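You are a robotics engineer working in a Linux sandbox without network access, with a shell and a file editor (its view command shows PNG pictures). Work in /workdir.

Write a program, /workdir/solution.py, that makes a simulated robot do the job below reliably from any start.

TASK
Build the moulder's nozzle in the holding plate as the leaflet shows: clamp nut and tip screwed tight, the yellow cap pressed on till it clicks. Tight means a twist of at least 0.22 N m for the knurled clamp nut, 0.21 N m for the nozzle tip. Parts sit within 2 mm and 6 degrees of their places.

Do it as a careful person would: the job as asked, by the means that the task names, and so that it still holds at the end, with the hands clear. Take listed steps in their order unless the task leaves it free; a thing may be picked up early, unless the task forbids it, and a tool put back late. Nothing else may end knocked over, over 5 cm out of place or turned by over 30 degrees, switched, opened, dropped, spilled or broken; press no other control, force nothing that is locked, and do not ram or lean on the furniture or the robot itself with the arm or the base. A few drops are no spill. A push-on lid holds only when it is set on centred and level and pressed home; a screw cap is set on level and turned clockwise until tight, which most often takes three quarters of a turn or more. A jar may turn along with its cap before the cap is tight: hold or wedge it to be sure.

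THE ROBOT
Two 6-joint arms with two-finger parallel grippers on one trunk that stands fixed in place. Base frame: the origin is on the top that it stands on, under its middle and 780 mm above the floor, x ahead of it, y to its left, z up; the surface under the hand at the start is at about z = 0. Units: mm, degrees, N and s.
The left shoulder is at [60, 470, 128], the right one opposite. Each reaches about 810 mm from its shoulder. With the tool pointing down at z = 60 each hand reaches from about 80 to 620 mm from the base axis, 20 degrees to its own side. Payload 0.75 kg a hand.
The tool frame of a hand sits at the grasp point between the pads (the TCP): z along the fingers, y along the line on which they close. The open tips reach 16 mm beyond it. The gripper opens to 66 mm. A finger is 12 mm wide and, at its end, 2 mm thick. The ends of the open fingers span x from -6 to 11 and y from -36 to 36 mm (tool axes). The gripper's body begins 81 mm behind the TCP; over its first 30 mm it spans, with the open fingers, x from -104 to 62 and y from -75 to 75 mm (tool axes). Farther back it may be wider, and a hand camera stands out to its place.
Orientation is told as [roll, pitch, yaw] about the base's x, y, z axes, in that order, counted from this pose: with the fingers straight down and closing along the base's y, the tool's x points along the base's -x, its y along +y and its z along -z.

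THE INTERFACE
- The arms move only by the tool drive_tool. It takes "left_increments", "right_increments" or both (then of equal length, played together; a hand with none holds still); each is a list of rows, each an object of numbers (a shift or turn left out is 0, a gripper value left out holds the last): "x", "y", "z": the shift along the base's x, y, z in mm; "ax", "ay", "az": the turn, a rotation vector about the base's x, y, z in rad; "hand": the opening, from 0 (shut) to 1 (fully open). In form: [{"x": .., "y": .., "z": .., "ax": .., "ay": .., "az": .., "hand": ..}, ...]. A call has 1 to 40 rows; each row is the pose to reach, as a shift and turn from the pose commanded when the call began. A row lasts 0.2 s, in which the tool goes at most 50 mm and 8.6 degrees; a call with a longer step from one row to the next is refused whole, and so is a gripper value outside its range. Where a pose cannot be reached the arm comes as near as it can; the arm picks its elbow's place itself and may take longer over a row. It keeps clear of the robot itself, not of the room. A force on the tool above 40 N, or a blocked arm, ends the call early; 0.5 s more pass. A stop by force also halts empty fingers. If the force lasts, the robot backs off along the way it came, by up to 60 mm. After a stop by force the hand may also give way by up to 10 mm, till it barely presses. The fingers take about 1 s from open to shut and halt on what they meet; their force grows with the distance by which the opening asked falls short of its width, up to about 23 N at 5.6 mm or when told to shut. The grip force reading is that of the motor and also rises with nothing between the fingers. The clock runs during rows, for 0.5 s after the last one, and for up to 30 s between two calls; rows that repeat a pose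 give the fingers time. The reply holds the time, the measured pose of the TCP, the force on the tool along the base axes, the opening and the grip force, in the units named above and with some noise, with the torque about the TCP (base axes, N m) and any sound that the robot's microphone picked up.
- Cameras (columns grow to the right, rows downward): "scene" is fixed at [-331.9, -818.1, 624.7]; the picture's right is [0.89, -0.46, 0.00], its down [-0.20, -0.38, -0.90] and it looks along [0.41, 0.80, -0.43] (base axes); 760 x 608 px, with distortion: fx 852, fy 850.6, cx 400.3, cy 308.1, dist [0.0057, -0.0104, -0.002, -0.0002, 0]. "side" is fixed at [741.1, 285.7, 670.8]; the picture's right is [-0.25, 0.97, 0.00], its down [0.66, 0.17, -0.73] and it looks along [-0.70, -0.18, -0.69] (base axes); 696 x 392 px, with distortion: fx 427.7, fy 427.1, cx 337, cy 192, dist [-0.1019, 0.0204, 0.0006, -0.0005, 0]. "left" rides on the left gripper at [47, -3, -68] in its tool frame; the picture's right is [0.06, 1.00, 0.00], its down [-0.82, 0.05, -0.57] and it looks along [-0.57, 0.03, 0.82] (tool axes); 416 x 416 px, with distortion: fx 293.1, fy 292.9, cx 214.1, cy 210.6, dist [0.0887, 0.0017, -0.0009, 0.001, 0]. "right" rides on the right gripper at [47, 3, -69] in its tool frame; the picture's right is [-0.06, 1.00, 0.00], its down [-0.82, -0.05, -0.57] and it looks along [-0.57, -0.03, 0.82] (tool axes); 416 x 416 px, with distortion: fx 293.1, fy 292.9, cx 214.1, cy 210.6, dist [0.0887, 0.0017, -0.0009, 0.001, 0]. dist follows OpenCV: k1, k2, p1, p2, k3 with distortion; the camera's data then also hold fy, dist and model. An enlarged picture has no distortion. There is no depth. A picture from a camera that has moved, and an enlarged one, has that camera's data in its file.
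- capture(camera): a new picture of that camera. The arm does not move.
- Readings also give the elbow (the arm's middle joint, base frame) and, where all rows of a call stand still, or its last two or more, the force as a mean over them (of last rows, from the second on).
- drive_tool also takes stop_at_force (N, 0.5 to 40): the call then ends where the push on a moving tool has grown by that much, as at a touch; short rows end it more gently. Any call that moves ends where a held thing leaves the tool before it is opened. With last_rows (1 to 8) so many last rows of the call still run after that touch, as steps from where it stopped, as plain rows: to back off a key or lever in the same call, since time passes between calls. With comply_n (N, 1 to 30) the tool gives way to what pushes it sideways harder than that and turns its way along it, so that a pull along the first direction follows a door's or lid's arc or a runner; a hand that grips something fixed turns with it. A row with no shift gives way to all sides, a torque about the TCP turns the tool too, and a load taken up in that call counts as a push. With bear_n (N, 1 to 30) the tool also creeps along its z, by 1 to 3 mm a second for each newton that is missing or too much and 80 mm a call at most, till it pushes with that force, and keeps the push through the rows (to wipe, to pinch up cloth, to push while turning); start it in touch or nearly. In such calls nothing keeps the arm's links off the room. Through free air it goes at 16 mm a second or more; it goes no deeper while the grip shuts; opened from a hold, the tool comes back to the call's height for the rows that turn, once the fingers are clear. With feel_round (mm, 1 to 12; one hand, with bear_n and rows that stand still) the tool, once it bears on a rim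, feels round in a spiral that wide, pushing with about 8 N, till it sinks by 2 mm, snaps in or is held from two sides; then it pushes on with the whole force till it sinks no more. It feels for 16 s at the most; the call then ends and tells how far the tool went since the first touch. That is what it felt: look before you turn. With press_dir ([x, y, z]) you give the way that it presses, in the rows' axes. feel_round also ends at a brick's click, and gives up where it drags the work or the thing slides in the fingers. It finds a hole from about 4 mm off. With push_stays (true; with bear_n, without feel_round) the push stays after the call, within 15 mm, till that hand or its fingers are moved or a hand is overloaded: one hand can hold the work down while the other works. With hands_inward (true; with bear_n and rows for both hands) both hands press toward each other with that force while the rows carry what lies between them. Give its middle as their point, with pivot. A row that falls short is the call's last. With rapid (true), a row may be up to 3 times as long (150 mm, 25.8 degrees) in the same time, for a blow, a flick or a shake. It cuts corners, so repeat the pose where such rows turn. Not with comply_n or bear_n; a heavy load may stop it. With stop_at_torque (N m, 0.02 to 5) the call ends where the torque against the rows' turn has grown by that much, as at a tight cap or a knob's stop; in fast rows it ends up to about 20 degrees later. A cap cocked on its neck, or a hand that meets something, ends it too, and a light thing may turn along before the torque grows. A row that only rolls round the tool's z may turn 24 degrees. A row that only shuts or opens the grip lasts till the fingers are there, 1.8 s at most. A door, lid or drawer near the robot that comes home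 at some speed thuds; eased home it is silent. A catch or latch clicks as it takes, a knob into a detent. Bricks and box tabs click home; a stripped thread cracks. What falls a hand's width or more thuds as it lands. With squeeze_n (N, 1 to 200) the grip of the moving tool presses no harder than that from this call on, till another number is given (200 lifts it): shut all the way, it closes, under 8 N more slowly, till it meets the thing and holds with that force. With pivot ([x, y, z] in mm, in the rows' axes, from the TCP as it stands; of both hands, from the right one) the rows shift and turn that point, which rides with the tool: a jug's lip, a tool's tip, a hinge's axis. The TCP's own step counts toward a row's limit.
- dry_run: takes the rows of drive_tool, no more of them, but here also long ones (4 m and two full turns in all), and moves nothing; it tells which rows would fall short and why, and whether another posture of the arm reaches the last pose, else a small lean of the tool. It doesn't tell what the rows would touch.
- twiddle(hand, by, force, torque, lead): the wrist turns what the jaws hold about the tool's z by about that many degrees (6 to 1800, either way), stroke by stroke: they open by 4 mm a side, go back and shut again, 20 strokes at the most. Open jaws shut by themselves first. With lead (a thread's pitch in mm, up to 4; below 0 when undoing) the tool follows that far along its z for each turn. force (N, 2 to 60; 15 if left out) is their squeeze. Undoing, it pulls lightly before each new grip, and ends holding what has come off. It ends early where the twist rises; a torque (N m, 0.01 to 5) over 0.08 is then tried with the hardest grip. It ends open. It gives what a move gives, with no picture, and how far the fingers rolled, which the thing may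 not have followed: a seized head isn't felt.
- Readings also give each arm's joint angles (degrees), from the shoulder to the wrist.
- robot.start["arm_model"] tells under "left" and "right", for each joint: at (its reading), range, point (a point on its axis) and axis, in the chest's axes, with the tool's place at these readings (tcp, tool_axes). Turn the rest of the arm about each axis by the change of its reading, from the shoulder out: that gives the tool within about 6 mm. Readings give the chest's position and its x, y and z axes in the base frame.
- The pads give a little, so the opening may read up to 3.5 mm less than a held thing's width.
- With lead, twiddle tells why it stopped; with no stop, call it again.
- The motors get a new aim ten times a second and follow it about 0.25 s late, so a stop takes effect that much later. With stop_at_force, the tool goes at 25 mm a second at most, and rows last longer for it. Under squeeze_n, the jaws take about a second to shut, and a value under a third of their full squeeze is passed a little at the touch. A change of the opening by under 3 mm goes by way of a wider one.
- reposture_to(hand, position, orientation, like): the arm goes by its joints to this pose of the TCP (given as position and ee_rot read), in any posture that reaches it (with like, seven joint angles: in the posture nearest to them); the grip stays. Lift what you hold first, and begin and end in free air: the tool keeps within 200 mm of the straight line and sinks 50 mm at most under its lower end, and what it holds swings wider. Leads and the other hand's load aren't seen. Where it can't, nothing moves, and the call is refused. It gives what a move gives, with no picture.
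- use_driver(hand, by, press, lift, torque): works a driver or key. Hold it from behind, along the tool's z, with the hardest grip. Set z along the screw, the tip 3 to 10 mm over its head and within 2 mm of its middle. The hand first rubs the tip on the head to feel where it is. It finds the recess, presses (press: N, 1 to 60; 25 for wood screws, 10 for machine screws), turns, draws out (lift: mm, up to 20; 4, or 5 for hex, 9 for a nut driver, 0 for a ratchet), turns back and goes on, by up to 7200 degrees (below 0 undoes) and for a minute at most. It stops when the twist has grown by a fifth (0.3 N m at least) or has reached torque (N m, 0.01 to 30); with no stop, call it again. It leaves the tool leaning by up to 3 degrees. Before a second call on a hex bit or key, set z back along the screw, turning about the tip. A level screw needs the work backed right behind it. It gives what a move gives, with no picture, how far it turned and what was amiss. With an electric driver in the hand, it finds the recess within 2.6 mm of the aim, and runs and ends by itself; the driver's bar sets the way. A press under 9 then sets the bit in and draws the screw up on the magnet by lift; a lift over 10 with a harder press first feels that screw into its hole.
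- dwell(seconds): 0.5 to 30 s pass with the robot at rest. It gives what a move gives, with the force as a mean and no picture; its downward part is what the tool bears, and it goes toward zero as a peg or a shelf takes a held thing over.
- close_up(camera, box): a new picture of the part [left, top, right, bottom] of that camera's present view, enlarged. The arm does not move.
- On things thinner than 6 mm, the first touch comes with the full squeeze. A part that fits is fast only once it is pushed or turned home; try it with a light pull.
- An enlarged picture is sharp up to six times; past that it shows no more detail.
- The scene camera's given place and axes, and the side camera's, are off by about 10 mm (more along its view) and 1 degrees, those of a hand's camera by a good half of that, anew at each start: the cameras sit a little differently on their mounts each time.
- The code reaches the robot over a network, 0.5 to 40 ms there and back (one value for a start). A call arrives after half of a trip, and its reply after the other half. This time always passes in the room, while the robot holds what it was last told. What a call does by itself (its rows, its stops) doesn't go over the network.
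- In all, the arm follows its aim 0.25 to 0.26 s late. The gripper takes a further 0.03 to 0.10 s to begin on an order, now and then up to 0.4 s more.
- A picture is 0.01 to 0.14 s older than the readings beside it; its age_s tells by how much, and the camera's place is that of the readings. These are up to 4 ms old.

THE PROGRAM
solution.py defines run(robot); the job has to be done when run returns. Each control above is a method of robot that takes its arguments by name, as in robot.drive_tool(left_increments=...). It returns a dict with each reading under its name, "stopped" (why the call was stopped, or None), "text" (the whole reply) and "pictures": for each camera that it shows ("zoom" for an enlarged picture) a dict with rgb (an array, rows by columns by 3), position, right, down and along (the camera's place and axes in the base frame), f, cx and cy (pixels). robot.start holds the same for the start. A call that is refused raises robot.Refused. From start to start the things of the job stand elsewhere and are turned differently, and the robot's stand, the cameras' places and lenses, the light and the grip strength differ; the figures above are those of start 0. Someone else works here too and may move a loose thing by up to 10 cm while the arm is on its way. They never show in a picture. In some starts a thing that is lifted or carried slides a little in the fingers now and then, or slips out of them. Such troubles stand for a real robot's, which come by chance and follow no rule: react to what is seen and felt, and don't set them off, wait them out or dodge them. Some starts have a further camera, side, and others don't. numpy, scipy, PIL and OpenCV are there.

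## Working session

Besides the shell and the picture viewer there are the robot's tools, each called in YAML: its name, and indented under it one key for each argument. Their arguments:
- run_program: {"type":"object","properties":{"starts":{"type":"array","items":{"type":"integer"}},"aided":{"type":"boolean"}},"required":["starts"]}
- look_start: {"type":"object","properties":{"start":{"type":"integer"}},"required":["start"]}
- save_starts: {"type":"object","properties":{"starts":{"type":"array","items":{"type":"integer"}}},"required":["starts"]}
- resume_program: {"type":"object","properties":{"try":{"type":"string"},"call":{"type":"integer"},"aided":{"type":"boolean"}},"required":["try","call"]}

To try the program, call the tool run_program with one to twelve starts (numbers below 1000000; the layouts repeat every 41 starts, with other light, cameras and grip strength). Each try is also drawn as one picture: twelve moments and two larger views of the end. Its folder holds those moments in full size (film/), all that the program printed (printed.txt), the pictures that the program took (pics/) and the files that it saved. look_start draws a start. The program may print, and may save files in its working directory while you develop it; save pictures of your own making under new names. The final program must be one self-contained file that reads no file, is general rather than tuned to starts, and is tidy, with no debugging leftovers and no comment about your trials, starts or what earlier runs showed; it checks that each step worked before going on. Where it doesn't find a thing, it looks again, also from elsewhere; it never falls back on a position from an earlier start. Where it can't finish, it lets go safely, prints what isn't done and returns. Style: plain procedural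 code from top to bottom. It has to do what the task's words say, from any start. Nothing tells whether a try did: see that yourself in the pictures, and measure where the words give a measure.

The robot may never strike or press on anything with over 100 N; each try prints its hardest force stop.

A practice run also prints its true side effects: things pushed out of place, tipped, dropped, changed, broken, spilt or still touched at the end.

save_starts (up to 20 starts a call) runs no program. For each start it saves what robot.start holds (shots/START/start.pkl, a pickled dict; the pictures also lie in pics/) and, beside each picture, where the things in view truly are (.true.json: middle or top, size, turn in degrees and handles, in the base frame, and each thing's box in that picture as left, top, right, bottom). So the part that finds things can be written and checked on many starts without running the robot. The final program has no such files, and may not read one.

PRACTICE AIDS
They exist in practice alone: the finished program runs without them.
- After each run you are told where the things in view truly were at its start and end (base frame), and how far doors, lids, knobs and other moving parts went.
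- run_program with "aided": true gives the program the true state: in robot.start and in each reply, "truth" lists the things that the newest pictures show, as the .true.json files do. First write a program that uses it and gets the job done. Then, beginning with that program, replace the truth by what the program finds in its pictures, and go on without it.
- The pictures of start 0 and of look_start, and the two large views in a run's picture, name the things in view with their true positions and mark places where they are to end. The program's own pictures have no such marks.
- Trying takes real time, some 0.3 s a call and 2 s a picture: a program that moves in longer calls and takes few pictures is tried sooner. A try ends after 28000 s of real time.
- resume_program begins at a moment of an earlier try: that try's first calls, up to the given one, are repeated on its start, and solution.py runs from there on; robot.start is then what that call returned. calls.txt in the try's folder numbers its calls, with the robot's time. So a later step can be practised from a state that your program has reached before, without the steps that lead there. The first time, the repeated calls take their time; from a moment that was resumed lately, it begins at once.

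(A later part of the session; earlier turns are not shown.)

```bash
cd /workdir; cat src/15_shapes*; cat src/50_moving*; cat dev/lg.sh dev/rp.sh; ls runs/028_start52; cat runs/028_start52/printed.txt | cut -c1-200 | tail -30
```

```text
# ---------------------------------------------------------------- the parts, drawn from the foot up


def turned(outer, inner=(), hexagon=False):
    """A round or hexagonal piece; outer and inner list (width, height) pairs. A hexagon has a corner along y."""
    outer, inner = (np.array(profile, float).reshape(-1, 2) * [0.5, 1] for profile in (outer, inner))
    return SimpleNamespace(outer=outer, inner=inner, hexagon=hexagon, box=None)


def block(low, high):
    return SimpleNamespace(box=np.array([low, high], float))


def depth_in(pieces, points):
    """About how far points lie inside the pieces; negative outside."""
    x, y, z = np.moveaxis(points, -1, 0)
    deepest = np.full(z.shape, -1e3)
    for piece in pieces:
        if piece.box is not None:
            depth = np.minimum(points - piece.box[0], piece.box[1] - points).min(-1)
        else:
            r = np.maximum(abs(x), abs(x) / 2 + abs(y) * 0.866) if piece.hexagon else np.hypot(x, y)
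            radii, heights = piece.outer.T
            depth = np.minimum(np.interp(z, heights, radii) - r, np.minimum(z - heights[0], heights[-1] - z))
            if len(piece.inner):
                depth = np.minimum(depth, r - np.interp(z, *piece.inner.T[::-1], left=-99))
        deepest = np.maximum(deepest, depth)
    return deepest


def along(a, b, spacing=2.0):
    """Rows of a point and the direction there, along a straight edge."""
    count = int(np.clip(length(b - a) / spacing, 1, 30))
    return np.c_[a + np.outer((np.arange(count) + 0.5) / count, b - a), np.tile(unit(b - a), (count, 1))]


def around(radius, height, angles):
    return np.c_[radius * np.cos(angles), radius * np.sin(angles), np.full(len(angles), height)]


def evenly(count):
    return np.arange(count) * 2 * np.pi / count


def sharp_edges(piece):
    if piece.box is not None:
        corners = np.array(list(product(*piece.box.T)))
        return [along(a, b) for a, b in combinations(corners, 2) if np.count_nonzero(a - b) == 1]
    edges = []
    for profile in piece.outer, piece.inner:
        if piece.hexagon:
            rims = [around(r / 0.866, z, evenly(6) + np.pi / 2) for r, z in profile]
            edges += [along(a, b) for rim in rims for a, b in zip(rim, np.roll(rim, 1, 0))]
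            edges += [along(a, b) for low, high in zip(rims, rims[1:]) for a, b in zip(low, high)]
        else:
            edges += [np.c_[around(r, z, evenly(40)), around(1, 0, evenly(40) + np.pi / 2)] for r, z in profile if r]
    return edges


def outline(kind, eye):
    """The edges of a kind of thing, with the flanks that its round pieces show to an eye in its own frame."""
    edges = [kind.edges]
    for piece in kind.pieces:
        if piece.box is None and not piece.hexagon:
            for (r0, z0), (r1, z1) in zip(piece.outer, piece.outer[1:]):
                cosine = (r0 + (r1 - r0) * (eye[2] - z0) / max(z1 - z0, 0.1)) / (length(eye[:2]) + 1e-6)
                if z1 - z0 > 3 and abs(cosine) < 1:
                    angles = heading(eye) + np.arccos(cosine) * np.array([-1, 1])
                    edges += [along(a, b, 1.5) for a, b in zip(around(r0, z0, angles), around(r1, z1, angles))]
    return np.concatenate(edges)


def new_kind(name, colour, *pieces, period=0, grips=()):
    """A kind of thing, with points on its edges, just under its skin and just outside it.

    period is the turn about its axis, in degrees, after which it looks the same; 0 for round things.
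    grips are the heights at which it may be gripped, the best first."""
    kind = SimpleNamespace(name=name, colour=colour, pieces=pieces, period=period * DEG, grips=grips)
    for piece in pieces:
        piece.edges = np.concatenate(sharp_edges(piece))
    kind.edges = np.concatenate([piece.edges for piece in pieces])
    low, high = kind.edges[:, :3].min(0), kind.edges[:, :3].max(0)
    kind.height, kind.radius, kind.middle = high[2], high[0], Z * high[2] / 2
    kind.size = length(kind.edges[:, :3] - kind.middle).max()
    points = CHANCE.uniform(low - 8, high + 8, (20000, 3))
    kind.core = points[depth_in(pieces[:1] if colour != "steel" else pieces, points) > 0.8][:90]
    kind.halo = points[abs(depth_in(pieces, points) + 5) < 2][:90]
    return kind


def new_thing(kind, pose):
    return SimpleNamespace(kind=kind, pose=pose, share=0.0)


def middle_of(thing):
    return to_world(thing.pose, thing.kind.middle)


def turned_to(thing, axes):
    """The thing's pose with other axes and the same middle."""
    return middle_of(thing) - axes @ thing.kind.middle, axes


def upended(thing):
    return turned_to(thing, thing.pose[1] @ DOWN)


def lowest(kind, pose):
    return to_world(pose, kind.edges[:, :3])[:, 2].min()


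def gaps(things, points):
    """About how far points are from the nearest of the things, up to 75 mm; negative inside."""
    nearest = np.full(points.shape[:-1], 75.0)
    squares = np.einsum("...i,...i", points, points)
    for thing in things:
        middle = middle_of(thing)
        near = squares - points @ (2 * middle) < (thing.kind.size + 75) ** 2 - middle @ middle
        if near.any():
            nearest[near] = np.minimum(nearest[near], -depth_in(thing.kind.pieces, to_local(thing.pose, points[near])))
    return nearest


def ring(width, height, bore, bevel=1.0):
    return turned([(width, 0), (width, height)], [(bore, bevel), (bore, height - bevel), (bore + 2 * bevel, height)])


PLATE = new_kind("holding plate", "brass", turned([(52.5, 20), (52.5, 32)], [(33.2, 20), (33.2, 30.5), (36.2, 32)], True),
                 block((-70, -55, 0), (70, 55, 20)), period=180)
BODY = new_kind("nozzle body", "steel",
                turned([(28, 18), (28, 96), (27, 96), (27, 110), (23, 110), (23, 127.2), (21.4, 128)],
                       [(17.2, 40), (17.2, 127), (19.1, 128)]),
                turned([(32, 0), (32, 18)], hexagon=True), period=60, grips=(104, 84, 60))
FILTER = new_kind("melt filter", "brass", turned([(13.8, 0), (16, 1.1), (16, 14.9), (13.8, 16)]), grips=(12.5,))
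ELEMENT = new_kind("mixing element", "steel",
                   turned([(14, 0), (16, 1), (16, 17), (14, 18)], [(12.6, 0.1), (0, 0.2), (0, 17.8), (12.6, 17.9)]), grips=(14,))
INSULATOR = new_kind("insulating ring", "white", ring(42, 9, 29), grips=(6.5,))
BAND = new_kind("heater band", "brass", ring(40, 20, 29), block((-8, 19, 3), (8, 29, 17)), period=360, grips=(12,))
SENSOR = new_kind("sensor ring", "green", ring(38, 9, 29), block((-2.8, 18, 2.5), (2.8, 30, 6.5)), period=360, grips=(6.5,))
NUT = new_kind("knurled clamp nut", "black", turned([(45.8, 0), (45.8, 11), (43.8, 12)], [(27, 1), (27, 11), (29, 12)]),
               grips=(7,))
SEAL = new_kind("copper sealing ring", "copper", ring(30, 8, 23.8, 0.8), grips=(6,))
TIP = new_kind("nozzle tip", "steel", turned([(32, 0), (32, 16)], hexagon=True),
               turned([(30, 16), (19, 26), (12, 26), (12, 34), (8, 36)], [(3, 35.9)]), period=60, grips=(8,))
CAP = new_kind("tip cap", "yellow",
               turned([(18, 0), (18, 12), (17.6, 13.8), (15.2, 15)], [(14.6, 0), (12.6, 1), (12.6, 11), (0, 11.1)]), grips=(8,))
MATS = new_kind("mats", "blue", block((0, -284, 0), (218, -100.5, 8)), block((0, 96.5, 0), (218, 284, 8)))
FURNITURE = new_kind("furniture", "", block((243, -196, 0), (284, -148, 4)), block((251, -184, 0), (277, -158, 80)),
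                     block((259, -215, 70), (350, -125, 95)), block((265, -215, 95), (350, -125, 172)),
                     block((26, -700, 0), (300, -302, 35)), block((297, -560, 0), (500, -215, 12)),
                     block((336, -560, 0), (500, -205, 178)), block((108, 300, 0), (272, 560, 64)),
                     block((285, 297, 0), (500, 600, 30)))
LEAFLET = new_kind("leaflet", "", block((0, -110, 0), (6, 297, 308)), block((0, -90, 0), (60, 297, 308)))
TRUNK = new_kind("trunk", "", turned([(104, 0), (104, 47)]), block((-40, -39, 47), (40, 39, 75)), turned([(64, 75), (64, 105)]))
MAST = new_kind("mast", "", turned([(56, 0), (56, 600)]))
ARM_BASE = new_kind("arm's base", "", turned([(224, 0), (224, 20), (160, 22), (160, 180)]))
UNKNOWN = new_kind("room for unknown things", "", block((30, -330, -400), (400, 400, 120)))
KINDS = [PLATE, BAND, SENSOR, INSULATOR, SEAL, CAP, FILTER, TIP, BODY, NUT, ELEMENT]
ONE_WAY_UP = BODY.name, TIP.name, CAP.name
INSIDE = FILTER.name, ELEMENT.name
HOOPS = {kind.name: new_kind("hoop", kind.colour, kind.pieces[0]) for kind in (BAND, SENSOR)}
TERMINALS = {BAND.name: new_thing(new_kind("terminal", "white", BAND.pieces[1]), (0 * Z, np.eye(3))),
             SENSOR.name: new_thing(new_kind("pin", "steel", turned([(6, 0), (6, 13)])), (17 * Y + 4.5 * Z, swing(Z, Y)))}


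# ---------------------------------------------------------------- moving without touching


def grid(*axes):
    return np.array(list(product(*axes)), float)


FINGER_STATIONS = np.array([0, 3, 6, 10, 14, 19, 25, 32, 40, 50, 62, 75, 90.0])
HAND_POINTS = np.r_[grid((-22, 0, 22), np.linspace(-75, 75, 9), (-85, -105)), grid((36, 58), (-16, 0, 16), (-66, -90)),
                    grid((-104, -80, -56), (-30, 0, 30), (-104,)), grid((-115, -75, -35, 5, 45), (-35, 0, 35), (-125, -160))]
PARKED = {"left": (np.array([300.0, 500, 250]), hand_axes(0)), "right": (np.array([260.0, -470, 250]), hand_axes(0))}


def clearances(job, arm, way, opening, others, load=None):
    """For each set of joint angles, the gap from the arm and its load to the things, and that to the bench."""
    local = np.r_[finger_points(opening, FINGER_STATIONS).reshape(-1, 3), HAND_POINTS]
    bulk = np.r_[np.tile(0.05 * FINGER_STATIONS, 8), np.full(len(HAND_POINTS), 6.0)]
    if load:
        local = np.r_[local, to_world(load.pose, np.r_[load.kind.edges[::6, :3], load.kind.core[::3]])]
    bulk = np.r_[bulk, np.zeros(len(local) - len(bulk)), np.full(6, 38.0)]
    points = []
    for q in way:
        place, axes = arm_pose(arm, q + arm.errors)
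        forearm = around(np.sin(q[1] + q[2]), np.cos(q[1] + q[2]), q[:1])
        points.append(np.r_[to_world((place, axes), local), place - HAND * axes[:, 2] - forearm * np.arange(0, 300, 50)[:, None]])
    points = np.array(points)
    return (gaps(others, points) - bulk).min(1), (np.minimum(points[..., 2], gaps([job.mats], points)) - bulk).min(1)


def effort(a, b):
    """About how many rows it takes from one set of joint angles to another."""
    return length((a - b) * [12, 12, 9, 6, 6, 6])


def route(job, arm, goal, margin, narrow):
    """Joint angles that lead to a pose, with a margin to what stands on the bench; None if there is no way.

    narrow tells for how many rows at either end the way may stay as close to things as that end is."""
    ends, last = [tool_pose(arm), goal], readings_for(arm, goal)

    def room(way):
        return np.minimum(*clearances(job, arm, way, arm.opening, standing(job), arm.holds))

    def above(pose, reach):
        shift = unit(Z - CHANCE.uniform(0, narrow) * pose[1][:, 2]) * CHANCE.uniform(20, 220) + CHANCE.normal(0, reach, 3) * [1, 1, 0]
        return np.clip(readings_for(arm, shifted(pose, shift)), JOINT_LOW + 8 * DEG, JOINT_HIGH - 2 * DEG)

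    options = [[arm.q, last]]
    for k in range(150):
        options.append([arm.q, *(above(end, k / 2) for end in (ends, ends, ends[:1], ends[1:])[k % 4]), last])
    at_ends = np.minimum(room([arm.q, last]) - 2, margin - 15)
    for stops in sorted(options, key=lambda stops: sum(map(effort, stops, stops[1:])) + len(stops)):
        way = np.concatenate([np.linspace(a, b, int(2.5 * effort(a, b)) + 3) for a, b in zip(stops, stops[1:])])
        needed = np.minimum(margin, (at_ends + 7 * np.maximum(np.c_[effort(way, arm.q), effort(way, last)] - narrow, 0)).min(1))
        if all(np.all(room(way[k::3]) > needed[k::3]) for k in range(3)):
            return [q for a, b in zip(stops, stops[1:]) for q in [a, *joint_way(arm, a, b)]][1:]
    return None


def go(job, arm, pose):
    """Take a hand to a pose in free air, with the other one out of the way. Tells whether it got there."""
    for other in job.arms:
        if other is not arm and pose is not PARKED[arm.side] and not park(job, other):
            return False
    for _ in range(3):
        way = next(filter(None, (route(job, arm, pose, *care) for care in ((32, 0), (20, 0), (20, 1.5), (20, 3.5)))), None)
        if not way:
            break
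        if follow(job, [(arm, way)]) and length(tool_pose(arm)[0] - pose[0]) < 15:
            return True
    return False


def reach(job, arm, pose):
    if not go(job, arm, pose):
        raise Setback("the hand didn't get to its place")


def park(job, arm):
    return length(tool_pose(arm)[0] - PARKED[arm.side][0]) < 30 or go(job, arm, PARKED[arm.side])


def strain(arm, *poses):
    """Nought for poses well within an arm's reach, one at its limit, and endless beyond."""
    room = min(joint_room(arm, pose) for pose in poses)
    return np.inf if room < 0 else max(0.0, 1 - room / (20 * DEG))


#!/bin/bash
# lg.sh run start from to [pattern]
sed 's/  */ /g; s/\[ /[/g; s/ \]/]/g' /workdir/runs/$1_start$2/log.txt | awk -v a=$3 -v b=$4 '{if($1 ~ /^\[[0-9]+$/) n=substr($1,2)+0; if(n>=a && n<=b) print}' | grep -E "${5:-.}" | sed -E 's/([0-9]\.[0-9])[0-9]+([] ])/\1\2/3g' | cut -c1-${6:-150}
#!/bin/bash
# rp.sh run start from to
awk -v a=$3 -v b=$4 '$1>=a && $1<=b' /workdir/runs/$1_start$2/replies.txt | sed "s/drive_tool //; s/_increments//; s/[',]//g; s/None//; s/press_dir: .0 0 -1.//; s/the commanded pose is now the measured one//" | cut -c1-${5:-260}
calls.txt
ck_109.pkl
ck_138.pkl
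ck_161.pkl
ck_182.pkl
ck_206.pkl
ck_231.pkl
ck_253.pkl
ck_284.pkl
ck_321.pkl
ck_370.pkl
ck_394.pkl
ck_40.pkl
ck_471.pkl
ck_497.pkl
film
film.png
fits
log.txt
pics
printed.txt
replies.txt
solution.py
nozzle body: the nozzle isn't where it was
nozzle body: the nozzle isn't where it was
heater band: the nozzle isn't where it was
heater band: the nozzle isn't where it was
nozzle tip: it slipped out of the fingers
nozzle tip: no hand can get at it
nozzle tip: no hand can get at it
nozzle tip: no hand can get at it
nozzle tip: no hand can get at it
nozzle tip: no hand can get at it
nozzle tip: no hand can get at it
nozzle tip: no hand can get at it
nozzle tip: no hand can get at it
nozzle tip: no hand can get at it
nozzle tip: no hand can get at it
nozzle tip: no hand can get at it
nozzle tip: no hand can get at it
nozzle tip: no hand can get at it
Stopped: the nozzle tip can't be put in its place. Not done: nozzle tip, tip cap
```

```bash
cd /workdir; dev/lg.sh 028 52 497 545 | head -60; ls runs/028_start52/fits | tail -30
```

```text
[497 986s] CHECKPOINT nozzle tip
[497 986s] WANT nozzle tip [229.49 -166.8 8.] 0.0 0.38
[497 986s] grip right lean 9.0 -0.16 room 8.18 0.7 0.01
[501 996s] pick 0.56 [1.03 7.7 -0.5]
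[503 1001s] grip miss [0.62 -0.16 0.7]
[506 1004s] load 0.30 k11 [-1.27 -3.4 -5.1] [-2.3 59.4 1.0] 15.7
[507 1005s] SETBACK it slipped out of the fingers
[520 1030s] inspect nozzle tip 0.56 [194.94 -203.7 20.0] 119.58
[520 1030s] WANT nozzle tip [204.68 -191.45 28.9] 119.5 0.56
[520 1030s] SETBACK no hand can get at it
[524 1045s] inspect nozzle tip 0.53 [195.16 -203.6 20.3] 119.98
[524 1045s] WANT nozzle tip [204.86 -191.39 29.3] 119.9 0.53
[524 1045s] SETBACK no hand can get at it
[528 1060s] inspect nozzle tip 0.52 [195.05 -203.3 20.5] 119.43
[528 1060s] WANT nozzle tip [204.68 -190.97 29.4] 119.4 0.52
[528 1060s] SETBACK no hand can get at it
[532 1075s] inspect nozzle tip 0.52 [195.29 -203.7 20.4] 119.55
[532 1075s] WANT nozzle tip [204.91 -191.34 29.3] 119.5 0.52
[532 1075s] SETBACK no hand can get at it
[536 1089s] inspect nozzle tip 0.5 [195.69 -203.5 20.79] 119.56
[536 1089s] WANT nozzle tip [205.43 -191.24 29.6] 119.5 0.5
[536 1089s] SETBACK no hand can get at it
[540 1100s] inspect nozzle tip 0.52 [195.53 -203.1 21.1] 119.53
[540 1100s] WANT nozzle tip [205.26 -190.83 30.0] 119.5 0.52
[540 1100s] SETBACK no hand can get at it
[544 1115s] inspect nozzle tip 0.59 [195.25 -203.3 20.5] 119.47
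[544 1115s] WANT nozzle tip [204.9 -191.02 29.39] 119.4 0.59
[544 1115s] SETBACK no hand can get at it
0369_099.jpg
0374_100.jpg
0379_101.jpg
0379_102.jpg
0381_103.jpg
0381_104.jpg
0382_105.jpg
0391_106.jpg
0391_107.jpg
0393_108.jpg
0393_109.jpg
0397_110.jpg
0403_111.jpg
0405_112.jpg
0406_113.jpg
0416_114.jpg
0416_115.jpg
0422_116.jpg
0468_117.jpg
0468_118.jpg
0470_119.jpg
0470_120.jpg
0475_121.jpg
0480_122.jpg
0482_123.jpg
0483_124.jpg
0496_125.jpg
0496_126.jpg
0501_127.jpg
0506_128.jpg
```

```bash
cd /workdir; dev/lg.sh 028 100 30 95 | head -70; dev/rp.sh 028 100 60 78 230
```

```text
[30 24s] calibrated 904 0.31
[39 54s] 
 nozzle body 0.37 [448. -62. 60.] 37 
 mixing element 0.22 [419. 95. 8.] 107 
 mixing element 0.19 [438. 89. 20.] 94 16
[40 85s] CHECKPOINT nozzle body
[43 96s] nozzle l [0.7] [0.54 -0.5 -1.29] -1.29
[47 107s] inspect nozzle body 0.45 [447.31 -62.5 60.9] 36.64
[47 107s] WANT nozzle body [410.73 -51.52 9.6] 36.6 0.45
[47 107s] grip right lean 54.0 0.81 room 8.41 3.8 1.08
[51 124s] pick 0.70 [0.05 1.4 -0.3]
[52 126s] grip miss [-0.29 -0.47 0.1]
[55 130s] load 0.61 k0 [-0.09 -0.6 0.3] [0.7 -0.1 -0.0] 27.3
[57 136s] load 0.66 k0 [0.41 0.1 -0.3] [0.0 -0.0 -0.1] 27.3
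[58 136s] nozzle r [0.6] [-1.19 0.48 -0.4] -1.76
[63 144s] settled [-0.09 0.17 4.4] 0.22
[64 146s] down 12.0 [2.15 3.22 0.4] 1.32
[65 148s] depth 0.5 -0.1 
[70 153s] load 0.68 k0 [2.12 0.0 3.9] [1.7 4.1 -1.3] 27.1
[71 153s] nozzle r [0.7] [-1.33 -0.11 0.1] -1.63
[77 163s] settled [-0.98 1.72 9.5] 0.16
[78 165s] down 12.0 [5.61 4.54 -0.1] 1.69
[79 167s] depth 1.66 -0.4 
[82 170s] load 0.59 k0 [0.53 0.0 5.0] [2.2 3.8 -2.1] 26.6
[83 170s] nozzle r [0.7] [1.34 -0.42 -0.0] -1.64
[89 179s] settled [-1.22 -0.58 0.2] 0.05
[90 181s] down 12.0 [-0.15 -0.03 -11.7] 0.34
[91 183s] depth 14.21 0.0 
60 139.6 {right: 5} ([292.1 181.9 92.5] [-0.5 52.8 -129.9] [-0.2 1.4 -1.1] [-0.18 0.12 -0.18] 27.3)  []
61 141.1 {right: 5} ([291.8 179.9 88.8] [0.2 52.2 -129.2] [-0.6 4.9 -1.7] [-0.17 0.13 -0.16] 27.3)  []
62 142.6 {right: 5} ([291.1 180.6 89.8] [0.0 52.1 -129.3] [1.0 6.3 -1.8] [-0.2 0.11 -0.16] 27.3)  []
63 144.1 {right: 5} ([291.6 181.4 93.6] [0.1 52.2 -129.3] [0.1 3.2 -2.3] [-0.15 0.14 -0.12] 27.3)  []
64 146.1 {right: 7} ([293.7 182.9 89.5] [-0.1 53.8 -129.6] [-0.7 -4.9 2.2] [0.02 -0.07 0.05] 27.2)  []
65 147.8 {right: 6 bear_n: 3 } ([293.5 182.4 88.6] [-0.2 53.6 -129.7] [-1.6 -6.9 2.2] [0.05 -0.09 0.08] 27.2)  []
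66 149.1 {right: 4} ([289.5 177.8 86.1] [-1.2 50.0 -131.4] [0.6 0.5 -11.9] [0.26 0.01 -0.14] 27.1)  []
67 150.5 {right: 4} ([288.6 178.4 87.2] [-0.1 50.1 -130.0] [-1.6 -5.0 -18.5] [0.15 0.34 -0.23] 27.1)  []
68 151.8 {right: 4} ([294.8 184.6 102.5] [3.6 52.6 -124.9] [3.9 18.4 -16.0] [-0.04 0.13 -0.02] 27.1)  []
69 152.8 {right: 3} ([290.9 181.3 95.6] [2.1 51.1 -127.2] [-3.2 -9.1 -2.9] [0.02 -0.08 0.07] 27.1) stopped in row 3 (right hand): the force on the tool passed its limit at 40 N (the readings are from after the stop);  [stops so fa
72 155.0 {right: 7} ([290.0 181.6 86.6] [-0.1 47.7 -131.8] [0.8 1.2 -0.4] [-0.15 0.18 -0.15] 27.1)  [stops so far: 1 the hardest at 40 N]
73 156.8 {right: 6} ([289.9 182.7 90.2] [0.6 48.1 -131.0] [2.2 8.7 0.6] [-0.22 0.1 -0.13] 27.1)  [stops so far: 1 the hardest at 40 N]
74 158.3 {right: 5} ([290.3 182.6 89.1] [0.1 48.0 -131.4] [3.0 12.5 -0.7] [-0.28 0.12 -0.22] 26.7)  [stops so far: 1 the hardest at 40 N]
75 159.9 {right: 5} ([287.5 181.5 91.4] [0.2 47.8 -131.5] [2.2 12.7 -0.8] [-0.2 0.16 -0.11] 26.7)  [stops so far: 1 the hardest at 40 N]
76 161.4 {right: 5} ([287.0 181.0 91.5] [0.3 47.4 -131.1] [2.7 16.2 -2.4] [-0.18 0.17 -0.12] 26.7)  [stops so far: 1 the hardest at 40 N]
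77 163.0 {right: 5} ([287.5 183.6 100.1] [-0.3 47.8 -131.3] [1.3 6.2 -2.6] [-0.19 0.14 -0.08] 26.7)  [stops so far: 1 the hardest at 40 N]
78 165.3 {right: 9} ([293.3 184.8 90.1] [0.4 49.7 -130.7] [0.7 4.8 6.5] [-0.08 0.01 0.01] 26.7)  [stops so far: 1 the hardest at 40 N]
```

```bash
cd /workdir; sed -n 95,327p src/10_arm.py; cat dev/p1.py
```

```text
def hand_axes(yaw, pitch=0.0):
    """Fingers down; a positive pitch turns the hand camera toward the vertical."""
    return turn(Z * yaw) @ turn(Y * pitch) @ DOWN


# ---------------------------------------------------------------- the arms

UPPER_ARM, FOREARM, HAND, ELBOW_BEND = 305.85, 300.0, 199.7, 11.227 * DEG
JOINT_LOW = np.array([-170, -100, 30, -115, 20, -168]) * DEG
JOINT_HIGH = np.array([170, 68, 165, 115, 123, 168]) * DEG
FULL_OPENING = 66.0
FINGER_REACH = 16.0
GRIPPER_BODY = (-104, -75, -111), (62, 75, -81)
SHOULDER_RADIUS = 72.0


def finger_points(opening, back, margin=0.0):
    """For each finger, points on its four edges at given distances back from its tip, in the tool's frame."""
    xs = -1.7 - margin - np.interp(back, (0, 18, 70), (0, 3.2, 24)), 8.5 + margin + np.interp(back, (0, 18, 70), (0, 6.3, 18))
    ys = opening / 2 - margin + np.interp(back, (18, 90), (0, 9)), opening / 2 + 2 + margin + 0.3 * back
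    finger = np.concatenate([np.c_[x, y, FINGER_REACH - back] for x, y in product(xs, ys)])
    return np.array([finger, finger * [1, -1, 1]])


def arm_pose(arm, q):
    """The tool's pose at the given joint angles."""
    waist = turn(Z * q[0])
    forearm = waist @ turn(Y * (q[1] + q[2]))
    axes = forearm @ turn(Z * q[3]) @ turn(Y * q[4]) @ turn(Z * q[5])
    elbow = arm.shoulder + waist @ turn(Y * (q[1] + ELBOW_BEND))[:, 2] * UPPER_ARM
    return elbow + forearm[:, 2] * FOREARM + axes[:, 2] * HAND, axes


def arm_joints(arm, pose, least_bend=0.0):
    """The joint angles of a pose; the elbow comes out at its least bend if the pose is too far."""
    wrist = pose[0] - pose[1][:, 2] * HAND - arm.shoulder
    bend = np.arccos(np.clip((wrist @ wrist - UPPER_ARM ** 2 - FOREARM ** 2) / (2 * UPPER_ARM * FOREARM), -1, np.cos(least_bend)))
    lean = np.arctan2(length(wrist[:2]), wrist[2])
    lean -= np.arctan2(FOREARM * np.sin(bend), UPPER_ARM + FOREARM * np.cos(bend))
    m = (turn(Z * heading(wrist)) @ turn(Y * (lean + bend))).T @ pose[1]
    return np.array([heading(wrist), lean - ELBOW_BEND, bend + ELBOW_BEND, heading(m[:, 2]),
                     np.arccos(np.clip(m[2, 2], -1, 1)), np.arctan2(m[2, 1], -m[2, 0])])


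def levers(q):
    """How far out the wrist is from the shoulder and from the elbow, in metres."""
    fore = FOREARM * np.sin(q[1] + q[2])
    return np.array([UPPER_ARM * np.sin(q[1] + ELBOW_BEND) + fore, fore]) / 1000


def tool_pose(arm):
    """Where the tool truly is: each joint has an error beyond its reading."""
    return arm_pose(arm, arm.q + arm.errors)


def readings_for(arm, pose):
    return arm_joints(arm, pose, 12 * DEG) - arm.errors


def joint_room(arm, pose):
    """How far the nearest joint is from its limit, or the gripper from the shoulder at a degree to the mm."""
    q, shoulder = readings_for(arm, pose), to_local(pose, arm.shoulder)
    gap = length(shoulder - np.clip(shoulder, *GRIPPER_BODY)) - SHOULDER_RADIUS
    return min((q - JOINT_LOW).min(), (JOINT_HIGH - q).min(), gap * DEG)


def friction(q):
    """By how much each moving joint trails its command."""
    return np.array([0.19, 0.05 + 1.6 * abs(levers(q)[0]), 0.4, 0.19, 0.23, 0.18]) * DEG


def command_for(arm, aim):
    """The commanded pose from which an arm sags to the given joint angles."""
    return arm_pose(arm, aim - np.r_[0, levers(aim) * [2.6, 1.0], 0, 0, 0] * DEG)


def take_readings(job, reply):
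    job.reply = reply
    job.heard += str(reply.get("heard", ""))
    for arm in job.arms:
        axes = Rotation.from_euler("xyz", reply[arm.side + "_ee_rot"], degrees=True).as_matrix() @ DOWN
        arm.q = arm_joints(arm, (np.array(reply[arm.side + "_position"]), axes))
        arm.opening = reply[arm.side + "_grip_width"]
        arm.twist = reply[arm.side + "_torque"][2]


def rows_through(arm, aims, pace):
    """Rows that lead the command through the given joint angles, in steps that the robot accepts."""
    rows, last = [], arm.aim
    for aim in aims:
        a, b = command_for(arm, last), command_for(arm, aim)
        count = int(max(length(b[0] - a[0]) / 46, length(turn_between(a[1], b[1])) / (8.2 * DEG)) / pace) + 1
        rows += [last + (aim - last) * (k + 1) / count for k in range(count)]
        last = aim
    return rows


def play(job, aims, opening=None, **options):
    """Send each arm's command through its list of joint angles. Tells whether the rows ran to their end."""
    plans = [(arm, rows_through(arm, way, 2.5 if options.get("rapid") else 1)) for arm, way in aims]
    count = max(len(rows) for _, rows in plans)
    for first in range(0, count, 40):
        call = {}
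        for arm, rows in plans:
            start = command_for(arm, arm.aim)
            call[arm.side + "_increments"] = []
            for k in range(first, min(first + 40, count)):
                arm.aim = rows[min(k, len(rows) - 1)]
                place, axes = command_for(arm, arm.aim)
                step = np.r_[place - start[0], turn_between(start[1], axes)].round(5)
                row = dict(zip(("x", "y", "z", "ax", "ay", "az"), step.tolist()))
                if opening is not None and k == count - 1:
                    row["hand"] = float(np.clip(opening / FULL_OPENING, 0, 1))
                call[arm.side + "_increments"].append(row)
        take_readings(job, job.robot.drive_tool(**call, **options))
        stopped = job.reply["stopped"] or "out of reach" in job.reply["text"]
        for arm, _ in plans:
            if stopped or "bear_n" in options:
                arm.aim = arm.q
            if arm.holds and arm.opening < 8:
                job.last_seen, arm.holds = tool_pose(arm)[0], None
                raise Lost("it slipped out of the fingers")
        if stopped:
            return False
    return True


def lead(arm, way):
    """Commands that run ahead of a way of joint angles by the joints' friction, and the last direction of each."""
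    aims, reached, direction = [], arm.q.copy(), np.zeros(6)
    for q in way:
        moving = abs(q - reached) > 0.02 * DEG
        direction = np.where(moving, np.sign(q - reached), direction)
        reached = np.where(moving, q, reached)
        aims.append(q + direction * friction(q))
    return aims, direction


def reckon_command(arm, directions):
    """In free air, each joint's command is within its friction, and at the edge of it if the joint has just moved."""
    band = friction(arm.q)
    arm.aim = np.where(directions != 0, arm.q + directions * band, np.clip(arm.aim, arm.q - band, arm.q + band))


def follow(job, ways, touching=False):
    """Move arms along ways of joint angles. Tells whether nothing stopped them."""
    led = [(arm, arm.q, *lead(arm, way)) for arm, way in ways]
    done = play(job, [(arm, aims + aims[-1:]) for arm, _, aims, _ in led])
    if done and not touching:
        for arm, before, _, direction in led:
            reckon_command(arm, direction * ((arm.q - before) * direction > 0.12 * DEG))
    return done


def straight_way(arm, a, b, pace):
    """Joint angles along the straight line between two poses, pace mm apart."""
    rotation = turn_between(a[1], b[1])
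    count = int(max(length(b[0] - a[0]) / pace, length(rotation) / (7 * DEG))) + 1
    return [readings_for(arm, (a[0] + (b[0] - a[0]) * s, turn(rotation * s) @ a[1]))
            for s in np.arange(1, count + 1) / count]


def joint_way(arm, a, b):
    """Joint angles from a to b, easing in and out."""
    middle = arm_pose(arm, (a + b) / 2)
    ends = [arm_pose(arm, a), arm_pose(arm, b)]
    far = sum(length(end[0] - middle[0]) for end in ends)
    round_by = sum(length(turn_between(end[1], middle[1])) for end in ends)
    count = int(max(far / 38, round_by / (7.2 * DEG))) + 2
    steps = np.r_[0.5, np.ones(count - 2), 0.5]
    return [a + (b - a) * s for s in np.cumsum(steps) / steps.sum()]


def glide(job, arm, pose, pace=12.0, touching=False):
    return follow(job, [(arm, straight_way(arm, tool_pose(arm), pose, pace))], touching)


def back_off(job, arm, pose):
    """Glide out of a touch; after a press, the command may lie deeper than it is thought to."""
    for _ in range(4):
        glide(job, arm, pose, 8)
        if length(tool_pose(arm)[0] - pose[0]) < 8:
            break


def settle(job, arm, pose, away, within=(0.8, 2.0), point=Z * 10, tries=7):
    """Bring a point of the tool to its place, within so much across and along the way in.

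    The joints stick and jump on small moves, so the hand backs away and comes in again with a better aim."""
    way = straight_way(arm, shifted(pose, away), pose, 3.5)
    first = readings_for(arm, shifted(pose, away))
    direction = np.clip((way[-1] - first) / (0.5 * DEG), -1, 1)
    ahead = direction * friction(first)
    aims = np.array([first - ahead] + [q + ahead for q in way + way[-1:]])
    for k in range(tries + 1):
        miss = to_world(pose, point) - to_world(tool_pose(arm), point)
        if length(np.cross(miss, unit(away))) < within[0] + 0.06 * k and abs(miss @ unit(away)) < within[1] + 0.1 * k:
            reckon_command(arm, np.round(0.6 * direction) * (k > 0))
            return True
        if k:
            aims += 0.5 * (readings_for(arm, shifted(pose, miss)) - way[-1]) + 0.2 * (way[-1] - arm.q)
        if k == tries or not play(job, [(arm, aims)]):
            return False


def set_fingers(job, arm, opening, lean=0.0, **options):
    """Open or shut a hand. Its command goes slack meanwhile, but for a share of what it leans against the friction."""
    aim = arm.q + lean * (arm.aim - arm.q)
    return play(job, [(arm, [aim, aim])], opening=opening, **options)


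def roll(job, arm, angle, sink=0.0, **options):
    """Turn the wrist clockwise, as seen from behind the hand."""
    last = arm_joints(arm, shifted(arm_pose(arm, arm.aim), -sink * Z)) + np.eye(6)[5] * angle
    count = int(abs(angle) / (20 * DEG if options.get("rapid") else 8.1 * DEG)) + 2
    return play(job, [(arm, np.linspace(arm.aim, last, count + 1)[1:])], **options)


def press_down(job, arm, force, rows=6):
    play(job, [(arm, [arm.aim] * rows)], bear_n=force, press_dir=[0, 0, -1])


def new_arm(start, side):
    seen = start["pictures"][side]
    axes = Rotation.from_euler("xyz", start[side + "_ee_rot"], degrees=True).as_matrix() @ DOWN
    mount = chain(inverse((np.array(start[side + "_position"]), axes)), camera_pose(seen))
    shoulder = np.array(start["chest position"]) + start["arm_model"][side]["point"][1]
    return SimpleNamespace(side=side, shoulder=shoulder, errors=np.zeros(6), mount=mount, given_mount=mount, lens=seen,
                           holds=None)


from dv import *
job,views=load(3); base=job.mats.pose; fixed=job.fixed
def world(s):
    T=[t for t in truth.things(s) if t['name'] in BYNAME]
    pl=[t for t in T if t['name']==PLATE.name][0]; sh=round(pl['centre'][1]/100)*100
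    pose=(np.array([173.,sh,0]),np.eye(3)); job.mats=new_thing(MATS,pose)
    job.fixed=[new_thing(FURNITURE, pose), new_thing(LEAFLET, chain(pose, (219 * X, turn(Y * 29.7 * DEG))))]+fixed[2:]
    job.loose=[]
    for t in T:
        k=BYNAME[t['name']]; th=new_thing(k,true_pose(t)); tl=t.get('tilt',0)*DEG
        if tl>.05:
            c=middle_of(th); hs=[(t['yaw']+90*SG)*DEG] if tl>1.4 else evenly(24)
            if k is BODY and tl<1.4: hs=[{14:-57,17:-62,15:-5,18:-8}[s]*DEG]
            ps=[turned_to(th,turn(np.array([-np.sin(h),np.cos(h),0])*tl)@th.pose[1]) for h in hs]
            th.pose=max(ps,key=lambda p:gaps([job.mats],to_world(p,k.edges[:,:3])).min()+min(0,lowest(k,p)))
        if k is PLATE: plate=th
        else: job.loose.append(th)
    A=plate.pose[1] if plate.pose[1][0,1]>0 else plate.pose[1]@turn(Z*np.pi)
    job.built=[plate]; job.nozzle=(plate.pose[0]+20*Z,A); job.setbacks=0; job.failed_grips=[]
    for a in job.arms: a.q=readings_for(a,PARKED[a.side]); a.opening=66; a.holds=None
if __name__=='__main__':
  SG=int(sys.argv[1])
  for s in map(int,sys.argv[2:]):
    world(s); o=[]; t0=time.time()
    for st in STEPS:
        c=[t for t in job.loose if t.kind is st.kind]
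        if c:
            th=job.wanted=c[0]; g=choose_grip(job,th,st); job.loose=[t for t in job.loose if t is not th]
            nm=st.kind.name.split()[-1 if 'ring' not in st.kind.name else 0][:3]+(f'@{tilt(th.pose)/DEG:.0f}' if tilt(th.pose)>.05 else '')
            if not g: o.append(nm+':NONE')
            else:
                a=g.arm; a.opening=g.opening
                if len(sys.argv)>0:
                    for goal in (shifted(g.pose,-APPROACH*g.pose[1][:,2]),)+((chain(seat_pose(job,st.mouth+HOVER,g.way.spin),inverse(g.load.pose)),) if hasattr(g.way,'spin') else ()):
                        t1=time.time()
                        for n,care in enumerate(((32,0),(20,0),(20,1.5),(20,3.5))):
                            w=route(job,a,goal,*care)
                            if w: break
                        if n or time.time()-t1>2: o.append(f'[{nm} R{n}{"" if w else "X"} {time.time()-t1:.0f}s]')
                        a.q=readings_for(a,goal); a.holds=g.load
                    a.holds=None; a.q=readings_for(a,PARKED[a.side])
                lean=180-tilt(g.load.pose)/DEG; sd=hasattr(g.way,'hand')
                if st.kind.name in TERMINALS: o.append(f"t{heading(g.load.pose[1][:,1])/DEG:.0f}")
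                if lean>10 or sd or g.room<4 or g.cost+g.way.cost>3: o.append(f"{nm}:{g.arm.side[0]}{lean:.0f},r{g.room:.0f}"+(f",set{tilt(g.way.pose)/DEG:.0f}" if sd else ''))
        job.built.append(new_thing(st.kind,seat_pose(job,st.seat)))
    print(s,*o,f'{time.time()-t0:.0f}s',flush=True)
```

```bash
cd /workdir; dev/lg.sh 028 100 95 260 "CHECK|seat|SETB|caught|depth" | head -40; dev/lg.sh 028 71 0 1000 "CHECK|SETB|spins|set down" | head -60
```

```text
[97 199s] seat 0.45 [0.08 0.4 0.6] -0.62
[98 200s] CHECKPOINT melt filter
[115 232s] depth 9.45 -0.1 
[120 240s] seat 0.56 [0.71 0.4 2.0] 0.0
[121 241s] CHECKPOINT mixing element
[136 271s] depth 10.08 0.0 
[141 278s] seat 0.33 [-0.1 0.39 -0.5] 0.0
[142 279s] CHECKPOINT mixing element
[155 299s] depth 9.52 0.0 
[160 308s] seat 0.37 [0.06 -0.4 -0.1] -0.0
[161 309s] CHECKPOINT mixing element
[176 331s] depth 11.1 0.0 
[181 339s] seat 0.43 [0.14 -0.1 0.5] -0.0
[182 340s] CHECKPOINT mixing element
[203 379s] depth 9.88 0.0 
[208 387s] seat 0.53 [0.1 -0.46 1.8] 0.0
[209 388s] CHECKPOINT insulating ring
[222 412s] depth 91.42 0.0 
[227 422s] seat 0.61 [-0.19 -0.2 0.6] 0.0
[228 423s] CHECKPOINT heater band
[244 452s] depth 84.65 0.0 
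[249 462s] seat 0.61 [0.3 -0.3 0.18] 1.76
[252 467s] CHECKPOINT heater band
[40 86s] CHECKPOINT nozzle body
[76 159s] CHECKPOINT melt filter
[87 180s] set down [136. 2. 0.] 0.0
[115 231s] CHECKPOINT mixing element
[136 266s] CHECKPOINT mixing element
[161 303s] CHECKPOINT mixing element
[186 349s] CHECKPOINT mixing element
[256 511s] CHECKPOINT insulating ring
[278 559s] CHECKPOINT heater band
[304 626s] spins [1.38] 0
[305 627s] CHECKPOINT heater band
[330 686s] spins [0.38 -1.28] 0
[356 722s] spins [1.38 3.8] 0
[357 724s] CHECKPOINT sensor ring
[382 776s] spins [1.38 3.8 -0.52] 0
[408 820s] spins [0.88 -1.48 -4.5] 0
[431 857s] spins [1.38 3.18 0.4] 0
[432 858s] CHECKPOINT heater band
[454 907s] spins [-1.12 0.68 -2.0 -6.1] 0
[477 942s] spins [4.21 6.68 4.4 0.4] 0
[504 986s] spins [-0.4 -0.32 -2.02 -5.1] 0
[529 1022s] spins [-0.4 -0.32 1.28 -5.1] 2
[531 1028s] spins [-0.4 -0.32 5.78 20.4] 0
[558 1074s] spins [0.6 0.68 -5.23 -21.6] 0
[584 1110s] spins [-0.4 0.18 7.86 23.9] 0
[605 1143s] CHECKPOINT knurled clamp nut
[681 1324s] spins [-1.9 -1.82 3.86 -2.6] 0
[697 1361s] spins [3.6 4.18 9.86 2.9] 0
[722 1404s] spins [3.6 3.18 -1.26 -16.6] 0
[744 1439s] spins [3.1 3.18 2.94 16.4] 0
[769 1476s] spins [2.6 2.68 2.44 -0.7] 0
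[794 1511s] spins [3.1 2.68 3.44 2.2] 0
[824 1568s] spins [-2.9 -2.82 -3.06 -3.7] 0
[825 1570s] CHECKPOINT copper sealing ring
[849 1612s] CHECKPOINT nozzle tip
[918 1778s] CHECKPOINT tip cap
```

```bash
cd /workdir; dev/lg.sh 028 71 454 606 "push|spins|came|plate" 130 | head -70; sed -n '/^def find_terminal/,/^def /p' src/40_finding.py src/25_fitting.py
```

```text
[454 907s] plate 0.75 [-0.72 1.9 -3.] 0.33
[454 907s] spins [-1.12 0.68 -2.0 -6.1] 0
[463 926s] came down [0. 0.58 1.61]
[466 928s] push True rest 3.1 -0.05 [0.56 0.0 3.6]
[468 930s] push True rest 3.4 -0.06 [0.78 -0.0 3.5]
[470 931s] push True rest 4.0 -0.03 [0.64 -0.1 3.4]
[472 932s] push True rest -0.7 -0.11 [0.98 0.4 3.8]
[477 942s] plate 0.68 [-0.31 0.7 -1.4] -0.09
[477 942s] spins [4.21 6.68 4.4 0.4] 0
[485 961s] came down [-0.19 -0.71 1.7]
[488 964s] push True rest 2.7 0.06 [2.2 -1.42 3.1]
[490 965s] push True rest 2.7 0.06 [2.17 -1.8 3.5]
[492 966s] push True rest 2.6 0.06 [2.12 -1.5 2.7]
[494 968s] push True rest 2.6 0.07 [2.13 -1.7 2.7]
[496 969s] push True rest 2.6 0.07 [1.99 -1.6 2.8]
[498 970s] push True rest -1.4 0.06 [2.2 -2.04 0.4]
[504 986s] plate 0.7 [-3.38 0.64 -0.6] -0.16
[504 986s] spins [-0.4 -0.32 -2.02 -5.1] 0
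[513 1005s] came down [0.11 -0.08 -1.9]
[516 1007s] push False rest 7.0 0.01 [1.08 -0.2 -0.1]
[518 1008s] push False rest 4.5 -0.03 [1.35 -0.2 -0.5]
[520 1010s] push False rest 2.1 -0.06 [1.81 -0.6 -0.2]
[522 1011s] push False rest 0.8 -0.04 [1.17 -0.3 -0.7]
[524 1013s] push False rest 0.2 -0.02 [0.74 -0.3 -0.3]
[529 1022s] plate 0.68 [0.6 0.08 -1.6] 0.07
[529 1022s] spins [-0.4 -0.32 1.28 -5.1] 2
[531 1028s] plate 0.56 [2.48 0.1 -0.6] 0.57
[531 1028s] spins [-0.4 -0.32 5.78 20.4] 0
[541 1050s] came down [0.09 0.45 -0.3]
[544 1053s] push False rest 4.3 0.01 [2.08 0.7 -1.0]
[546 1054s] push True rest 5.4 -0.01 [1.87 1.2 -0.6]
[548 1056s] push False rest 6.4 0.01 [2.16 1.7 -0.3]
[550 1057s] push False rest 3.9 0.02 [2.08 1.7 -2.0]
[552 1058s] push False rest -6.2 0.0 [2.05 1.32 -1.0]
[558 1074s] plate 0.69 [-4.33 0.2 -0.3] -0.91
[558 1074s] spins [0.6 0.68 -5.23 -21.6] 0
[566 1090s] came down [0.01 0.13 -0.0]
[569 1093s] push False rest 6.7 0.0 [-0.06 -2.59 2.0]
[571 1094s] push False rest 4.2 -0.01 [-0.42 0.0 1.4]
[573 1096s] push False rest 1.9 -0.01 [-1.02 0.1 0.6]
[575 1097s] push False rest 3.8 0.0 [-1.13 -0.24 0.6]
[577 1098s] push False rest 1.7 -0.04 [-0.98 -0.2 0.8]
[579 1100s] push False rest 0.6 -0.02 [-0.95 -0.1 0.8]
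[584 1110s] plate 0.67 [0.2 0.51 -1.5] 0.37
[584 1110s] spins [-0.4 0.18 7.86 23.9] 0
[596 1133s] came down [-0.96 -0.92 3.2]
[599 1135s] push False rest 5.4 0.04 [3.16 -1.6 3.5]
[601 1137s] push True rest -3.6 0.07 [3.37 -1.8 3.4]
def find_terminal(thing, views, others=()):
    """Turn a ring's drawing to where the views show its terminal. Tells whether they show it plainly."""
    terminal, others = TERMINALS[thing.kind.name], [new_thing(HOOPS[thing.kind.name], thing.pose), *others]
    spins = wrap((np.arange(0, 360, 15)[:, None] + np.r_[0:15, -15:0] / 2).ravel() * DEG)
    turns = thing.pose[1] @ Rotation.from_rotvec(np.outer(spins, Z)).as_matrix()
    shares = np.concatenate([edge_shares(terminal.kind, *chain((thing.pose[0], sector), terminal.pose), views, others, 0.45)
                             for sector in np.split(turns, 24)]) - 0.12 * np.minimum(abs(spins), 0.5)
    best = shares.argmax()
    plain = shares[best] > shares[abs(wrap(spins - spins[best])) > 7 * DEG].max() + 0.08
    if plain:
        thing.pose = thing.pose[0], turns[best]
    return plain
```

```bash
cd /workdir; for d in runs/028_start* runs/025_start*; do s=${d##*start}; r=${d#runs/}; r=${r%%_*}; echo -n "$r/$s: "; dev/lg.sh $r $s 0 2000 "CHECKPOINT (heater|sensor|knurled|copper)|spins.* 0$" | sed -E 's/^\[[0-9]+ [0-9]+s\] //; s/CHECKPOINT (.).*/|\1/; s/spins //; s/\] 0$/]/; s/\.([0-9])[0-9]/.\1/g' | tr '\n' ' '; echo; done 2>/dev/null | cut -c1-520
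```

```text
028/100: |h [1.2] |h [1.7 3.4] |s [0.2 1.9 1.2] |h [-1.2 0.4 0.2 0.6] [6.1 6.9 6.7 5.6] [2.7 -8.1 -8.3 -11.4] [1.2 3. 3.2 8.6] [3.2 5.5 5.7 -4.7] [2.2 0.7 0.7 -8.2] |k [-1.2 -2.8 -2.8 0.9] |c 
028/37: |h [1.5] |h [1.5 1.8] |s [1.5 1.8 2.6] |h [1.5 1.3 3.6 2.7] |k [-2.9 -3.1 -1.3 -1.7] |c 
028/39: |h [1.6] |h [1.6 2.1] |s [1.6 2.1 1.3] |h [1.1 1.6 1.8 1.2] |k [-0.3 -0.8 -0.6 0.2] |c 
028/40: |h [-0.4] |h [0.0 1.5] |s [-0.4 2.0 1.3] |h [0.0 2.0 1.3 1.3] |k [-3.4 -1.4 -3.1 -2.6] |c 
028/50: |h [-0.1] |h [0.8 1.3] |s [1.3 1.8 2.9] |h [1.3 1.3 0.9 2.0] |k [-3.1 -2.1 -1.1 -0.9] |c 
028/52: |h [1.9] |h [1.9 3.3] |s [2.9 4.3 3.0] [2.9 1.9 1.5] |h [1.4 0.9 0.0 -0.0] |k [-1.5 -2.6 -2.9 -2.0] |c 
028/64: |h [0.6] |h [1.6 0.6] |s [1.1 0.6 1.3] |h [0.6 -0.3 1.3 3.8] [1.6 0.6 1.3 4.7] [1.6 0.6 0.8 2.5] |k [-3.3 -4.3 -2.6 -0.9] |c 
028/67: |h [1.5] |h [1.5 -0.0] |s [2.0 0.4 3.4] |h [2.0 -0.0 2.4 0.5] |k [-1.9 -3.5 -1.0 -2.4] |c 
028/71: |h [1.3] |h [0.3 -1.2] [1.3 3.8] |s [1.3 3.8 -0.5] [0.8 -1.4 -4.5] [1.3 3.1 0.4] |h [-1.1 0.6 -2.0 -6.1] [4.2 6.6 4.4 0.4] [-0.4 -0.3 -2.0 -5.1] [-0.4 -0.3 5.7 20.4] [0.6 0.6 -5.2 -21.6] [-0.4 0.1 7.8 23.9] |k [-1.9 -1.8 3.8 -2.6] [3.6 4.1 9.8 2.9] [3.6 3.1 -1.2 -16.6] [3.1 3.1 2.9 16.4] [2.6 2.6 2.4 -0.7] [3.1 2.6 3.4 2.2] [-2.9 -2.8 -3.0 -3.7] |c 
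028/73: |h [0.4] |h [0.9 1.7] |s [0.4 1.2 1.1] |h [0.4 0.7 1.1 1.3] |k [-3.5 -3.2 -3.3 -2.1] |c 
028/79: |h [-1.0] [-3.0] [0.7] |h [0.2 1.2] |s [0.2 1.2 -0.4] |h [-0.2 0.7 0.0 0.0] |k [-1.7 0.2 -1.9 -1.4] |c 
028/90: |h [1.3] |h [0.3 1.5] |s [0.3 1.0 1.2] |h [0.8 2.0 1.2 0.1] |k [-2.1 -1.4 -1.3 -1.8] |c 
025/10: |h [2.5] |h [3.0 2.0] |s [3.0 2.0 3.1] |h [2.0 1.0 2.6 10.5] |k [-29.4 -34.4 -73.8 31.5] [-24.9 -28.9 -68.8 37.0] [-23.9 -29.4 28.6 37.0] [8.1 10.0 -7.8 97.0] [0.2 -3.4 -19.3 80.5] [5.0 7.0 -7.3 92.0] [8.0 2.0 -12.3 80.5] [4.7 1.0 -12.3 80.0] [1.2 -1.4 2.2 90.0] [6.7 4.5 8.2 97.0] [6.7 4.5 8.2 96.0] [4.8 2.0 6.7 95.5] [3.8 7.4 10.7 110.0] [5.3 1.8 4.2 107.5] [5.3 6.6 8.2 129.0] [5.3 5.1 4.1 136.0] [1.3 2.1 -0.3 8.7] |c 
025/26: |h [-1.5] [-0.5] |h [1.4 0.8] |s [0.9 0.3 -7.1] |h [1.4 0.8 -7.6 3.6] |k [-4.5 -4.6 -12.1 -1.3] [1.4 1.3 -6.1 4.6] [1.9 2.3 -5.6 5.1] [1.1 3.3 -4.6 4.6] [2.0 3.8 -3.6 5.1] [2.5 3.8 -4. 8.6] [2.5 4.3 12.2 25.6] [3.0 4.8 5.7 7.1] [1.0 2.8 3.2 5.6] [6.5 8.3 9.7 11.6] [7.5 9.3 9.7 12.1] [2.7 -6.6 -6.2 -3.3] [1.7 6.3 7.2 11.6] [1.7 6.3 6.6 -8.3] [1.2 5.8 6.1 4.7] [3.4 7.8 8.1 6.2] [0.4 1.3 1.6 -6.8] |c 
025/31: |h [1.6] |h [1.6 2.6] |s [1.1 2.1 3.2] |h [1.1 2.1 2.7 0.5] |k [-2.8 -1.3 -0.2 -2.] |c 
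025/32: |h [0.8] |h [0.8 0.7] |s [0.3 0.7 3.2] |h [-0.1 0.2 2.2 2.2] |k [-1.6 -1.7 -1.2 -1.2] |c 
025/34: |h [0.6] |h [1.1 0.8] |s [1.1 0.3 0.9] |h [1.6 0.8 0.9 -0.4] |k [-3.3 -3.2 -3.0 39.5] [1.1 3.3 3.4 44.0] [4.1 3.3 3.4 44.0] [3.6 2.3 3.4 4.] [-2.3 -3.2 -3.5 -1.5] |c 
025/38: 
025/45: |h [1.4] |h [1.9 0.6] |s [2.4 0.6 1.4] |h [2.4 0.6 1.9 0.1] |k [-1.5 -2.8 -1.0 -3.3] |c 
025/49: |h [1.0] |h [1.5 2.0] |s [1.5 2.0 3.5] |h [1.5 2.0 3.5 1.6] |k [-1.4 -1.4 -11.4 52.1] [4.0 4.0 -5.9 56.6] [4.5 4.5 -5.9 58.1] [4.5 5.0 5. 68.1] [0.5 0.5 -1. 3.7] [8.0 11.0 8.5 12.2] [0.7 -1.9 -4.5 -0.2] [7.7 11.0 8.5 12.2] [-1.4 -3.4 -6. -1.7] [5.0 3.5 1. 5.2] [4.0 2.5 0.5 4.2] [3.5 9.1 6.5 12.7] [5.0 5.1 3. 3.7] [4.5 4.6 15.5 28.2] [5.5 5.1 1.2 -12.2] [4.0 4.6 12.4 24.2] [-1.4 -0.8 -2.2 -16.2] |c 
025/53: |h [-1.1] [-1.1] [0.6] |h [1.1 1.3] |s [0.6 0.8 1.1] |h [1.1 1.3 1.6 1.8] |k [-3.3 -2.6 -2.8 -1.6] |c 
025/56: |h [0.9] |h [-0.0 0.6] |s [-0.5 0.6 1.2] |h [0.4 1.1 1.7 -0.5] |k [-2.5 -1.8 -1.7 -3.5] |c 
025/59: |h [-0.2] |h [0.2 1.2] |s [0.2 1.2 2.0] |h [0.2 1.2 2.0 1.4] |k [-3.7 -2.2 -2.4 -2.0] |c 
025/9: |h [0.0] |h [0.5 1.9] |s [1.0 2.4 1.4] |h [1.5 2.4 1.9 1.6] |k [-1.4 -0.5 12.4 0.1] [4.5 5.4 17.9 5.6] [4.5 5.4 18.4 6.1] [4.0 5.4 5.2 -7.8] [3.5 4.4 4.2 5.2] [-2.9 -1.5 -1.7 -1.2] |c 
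```

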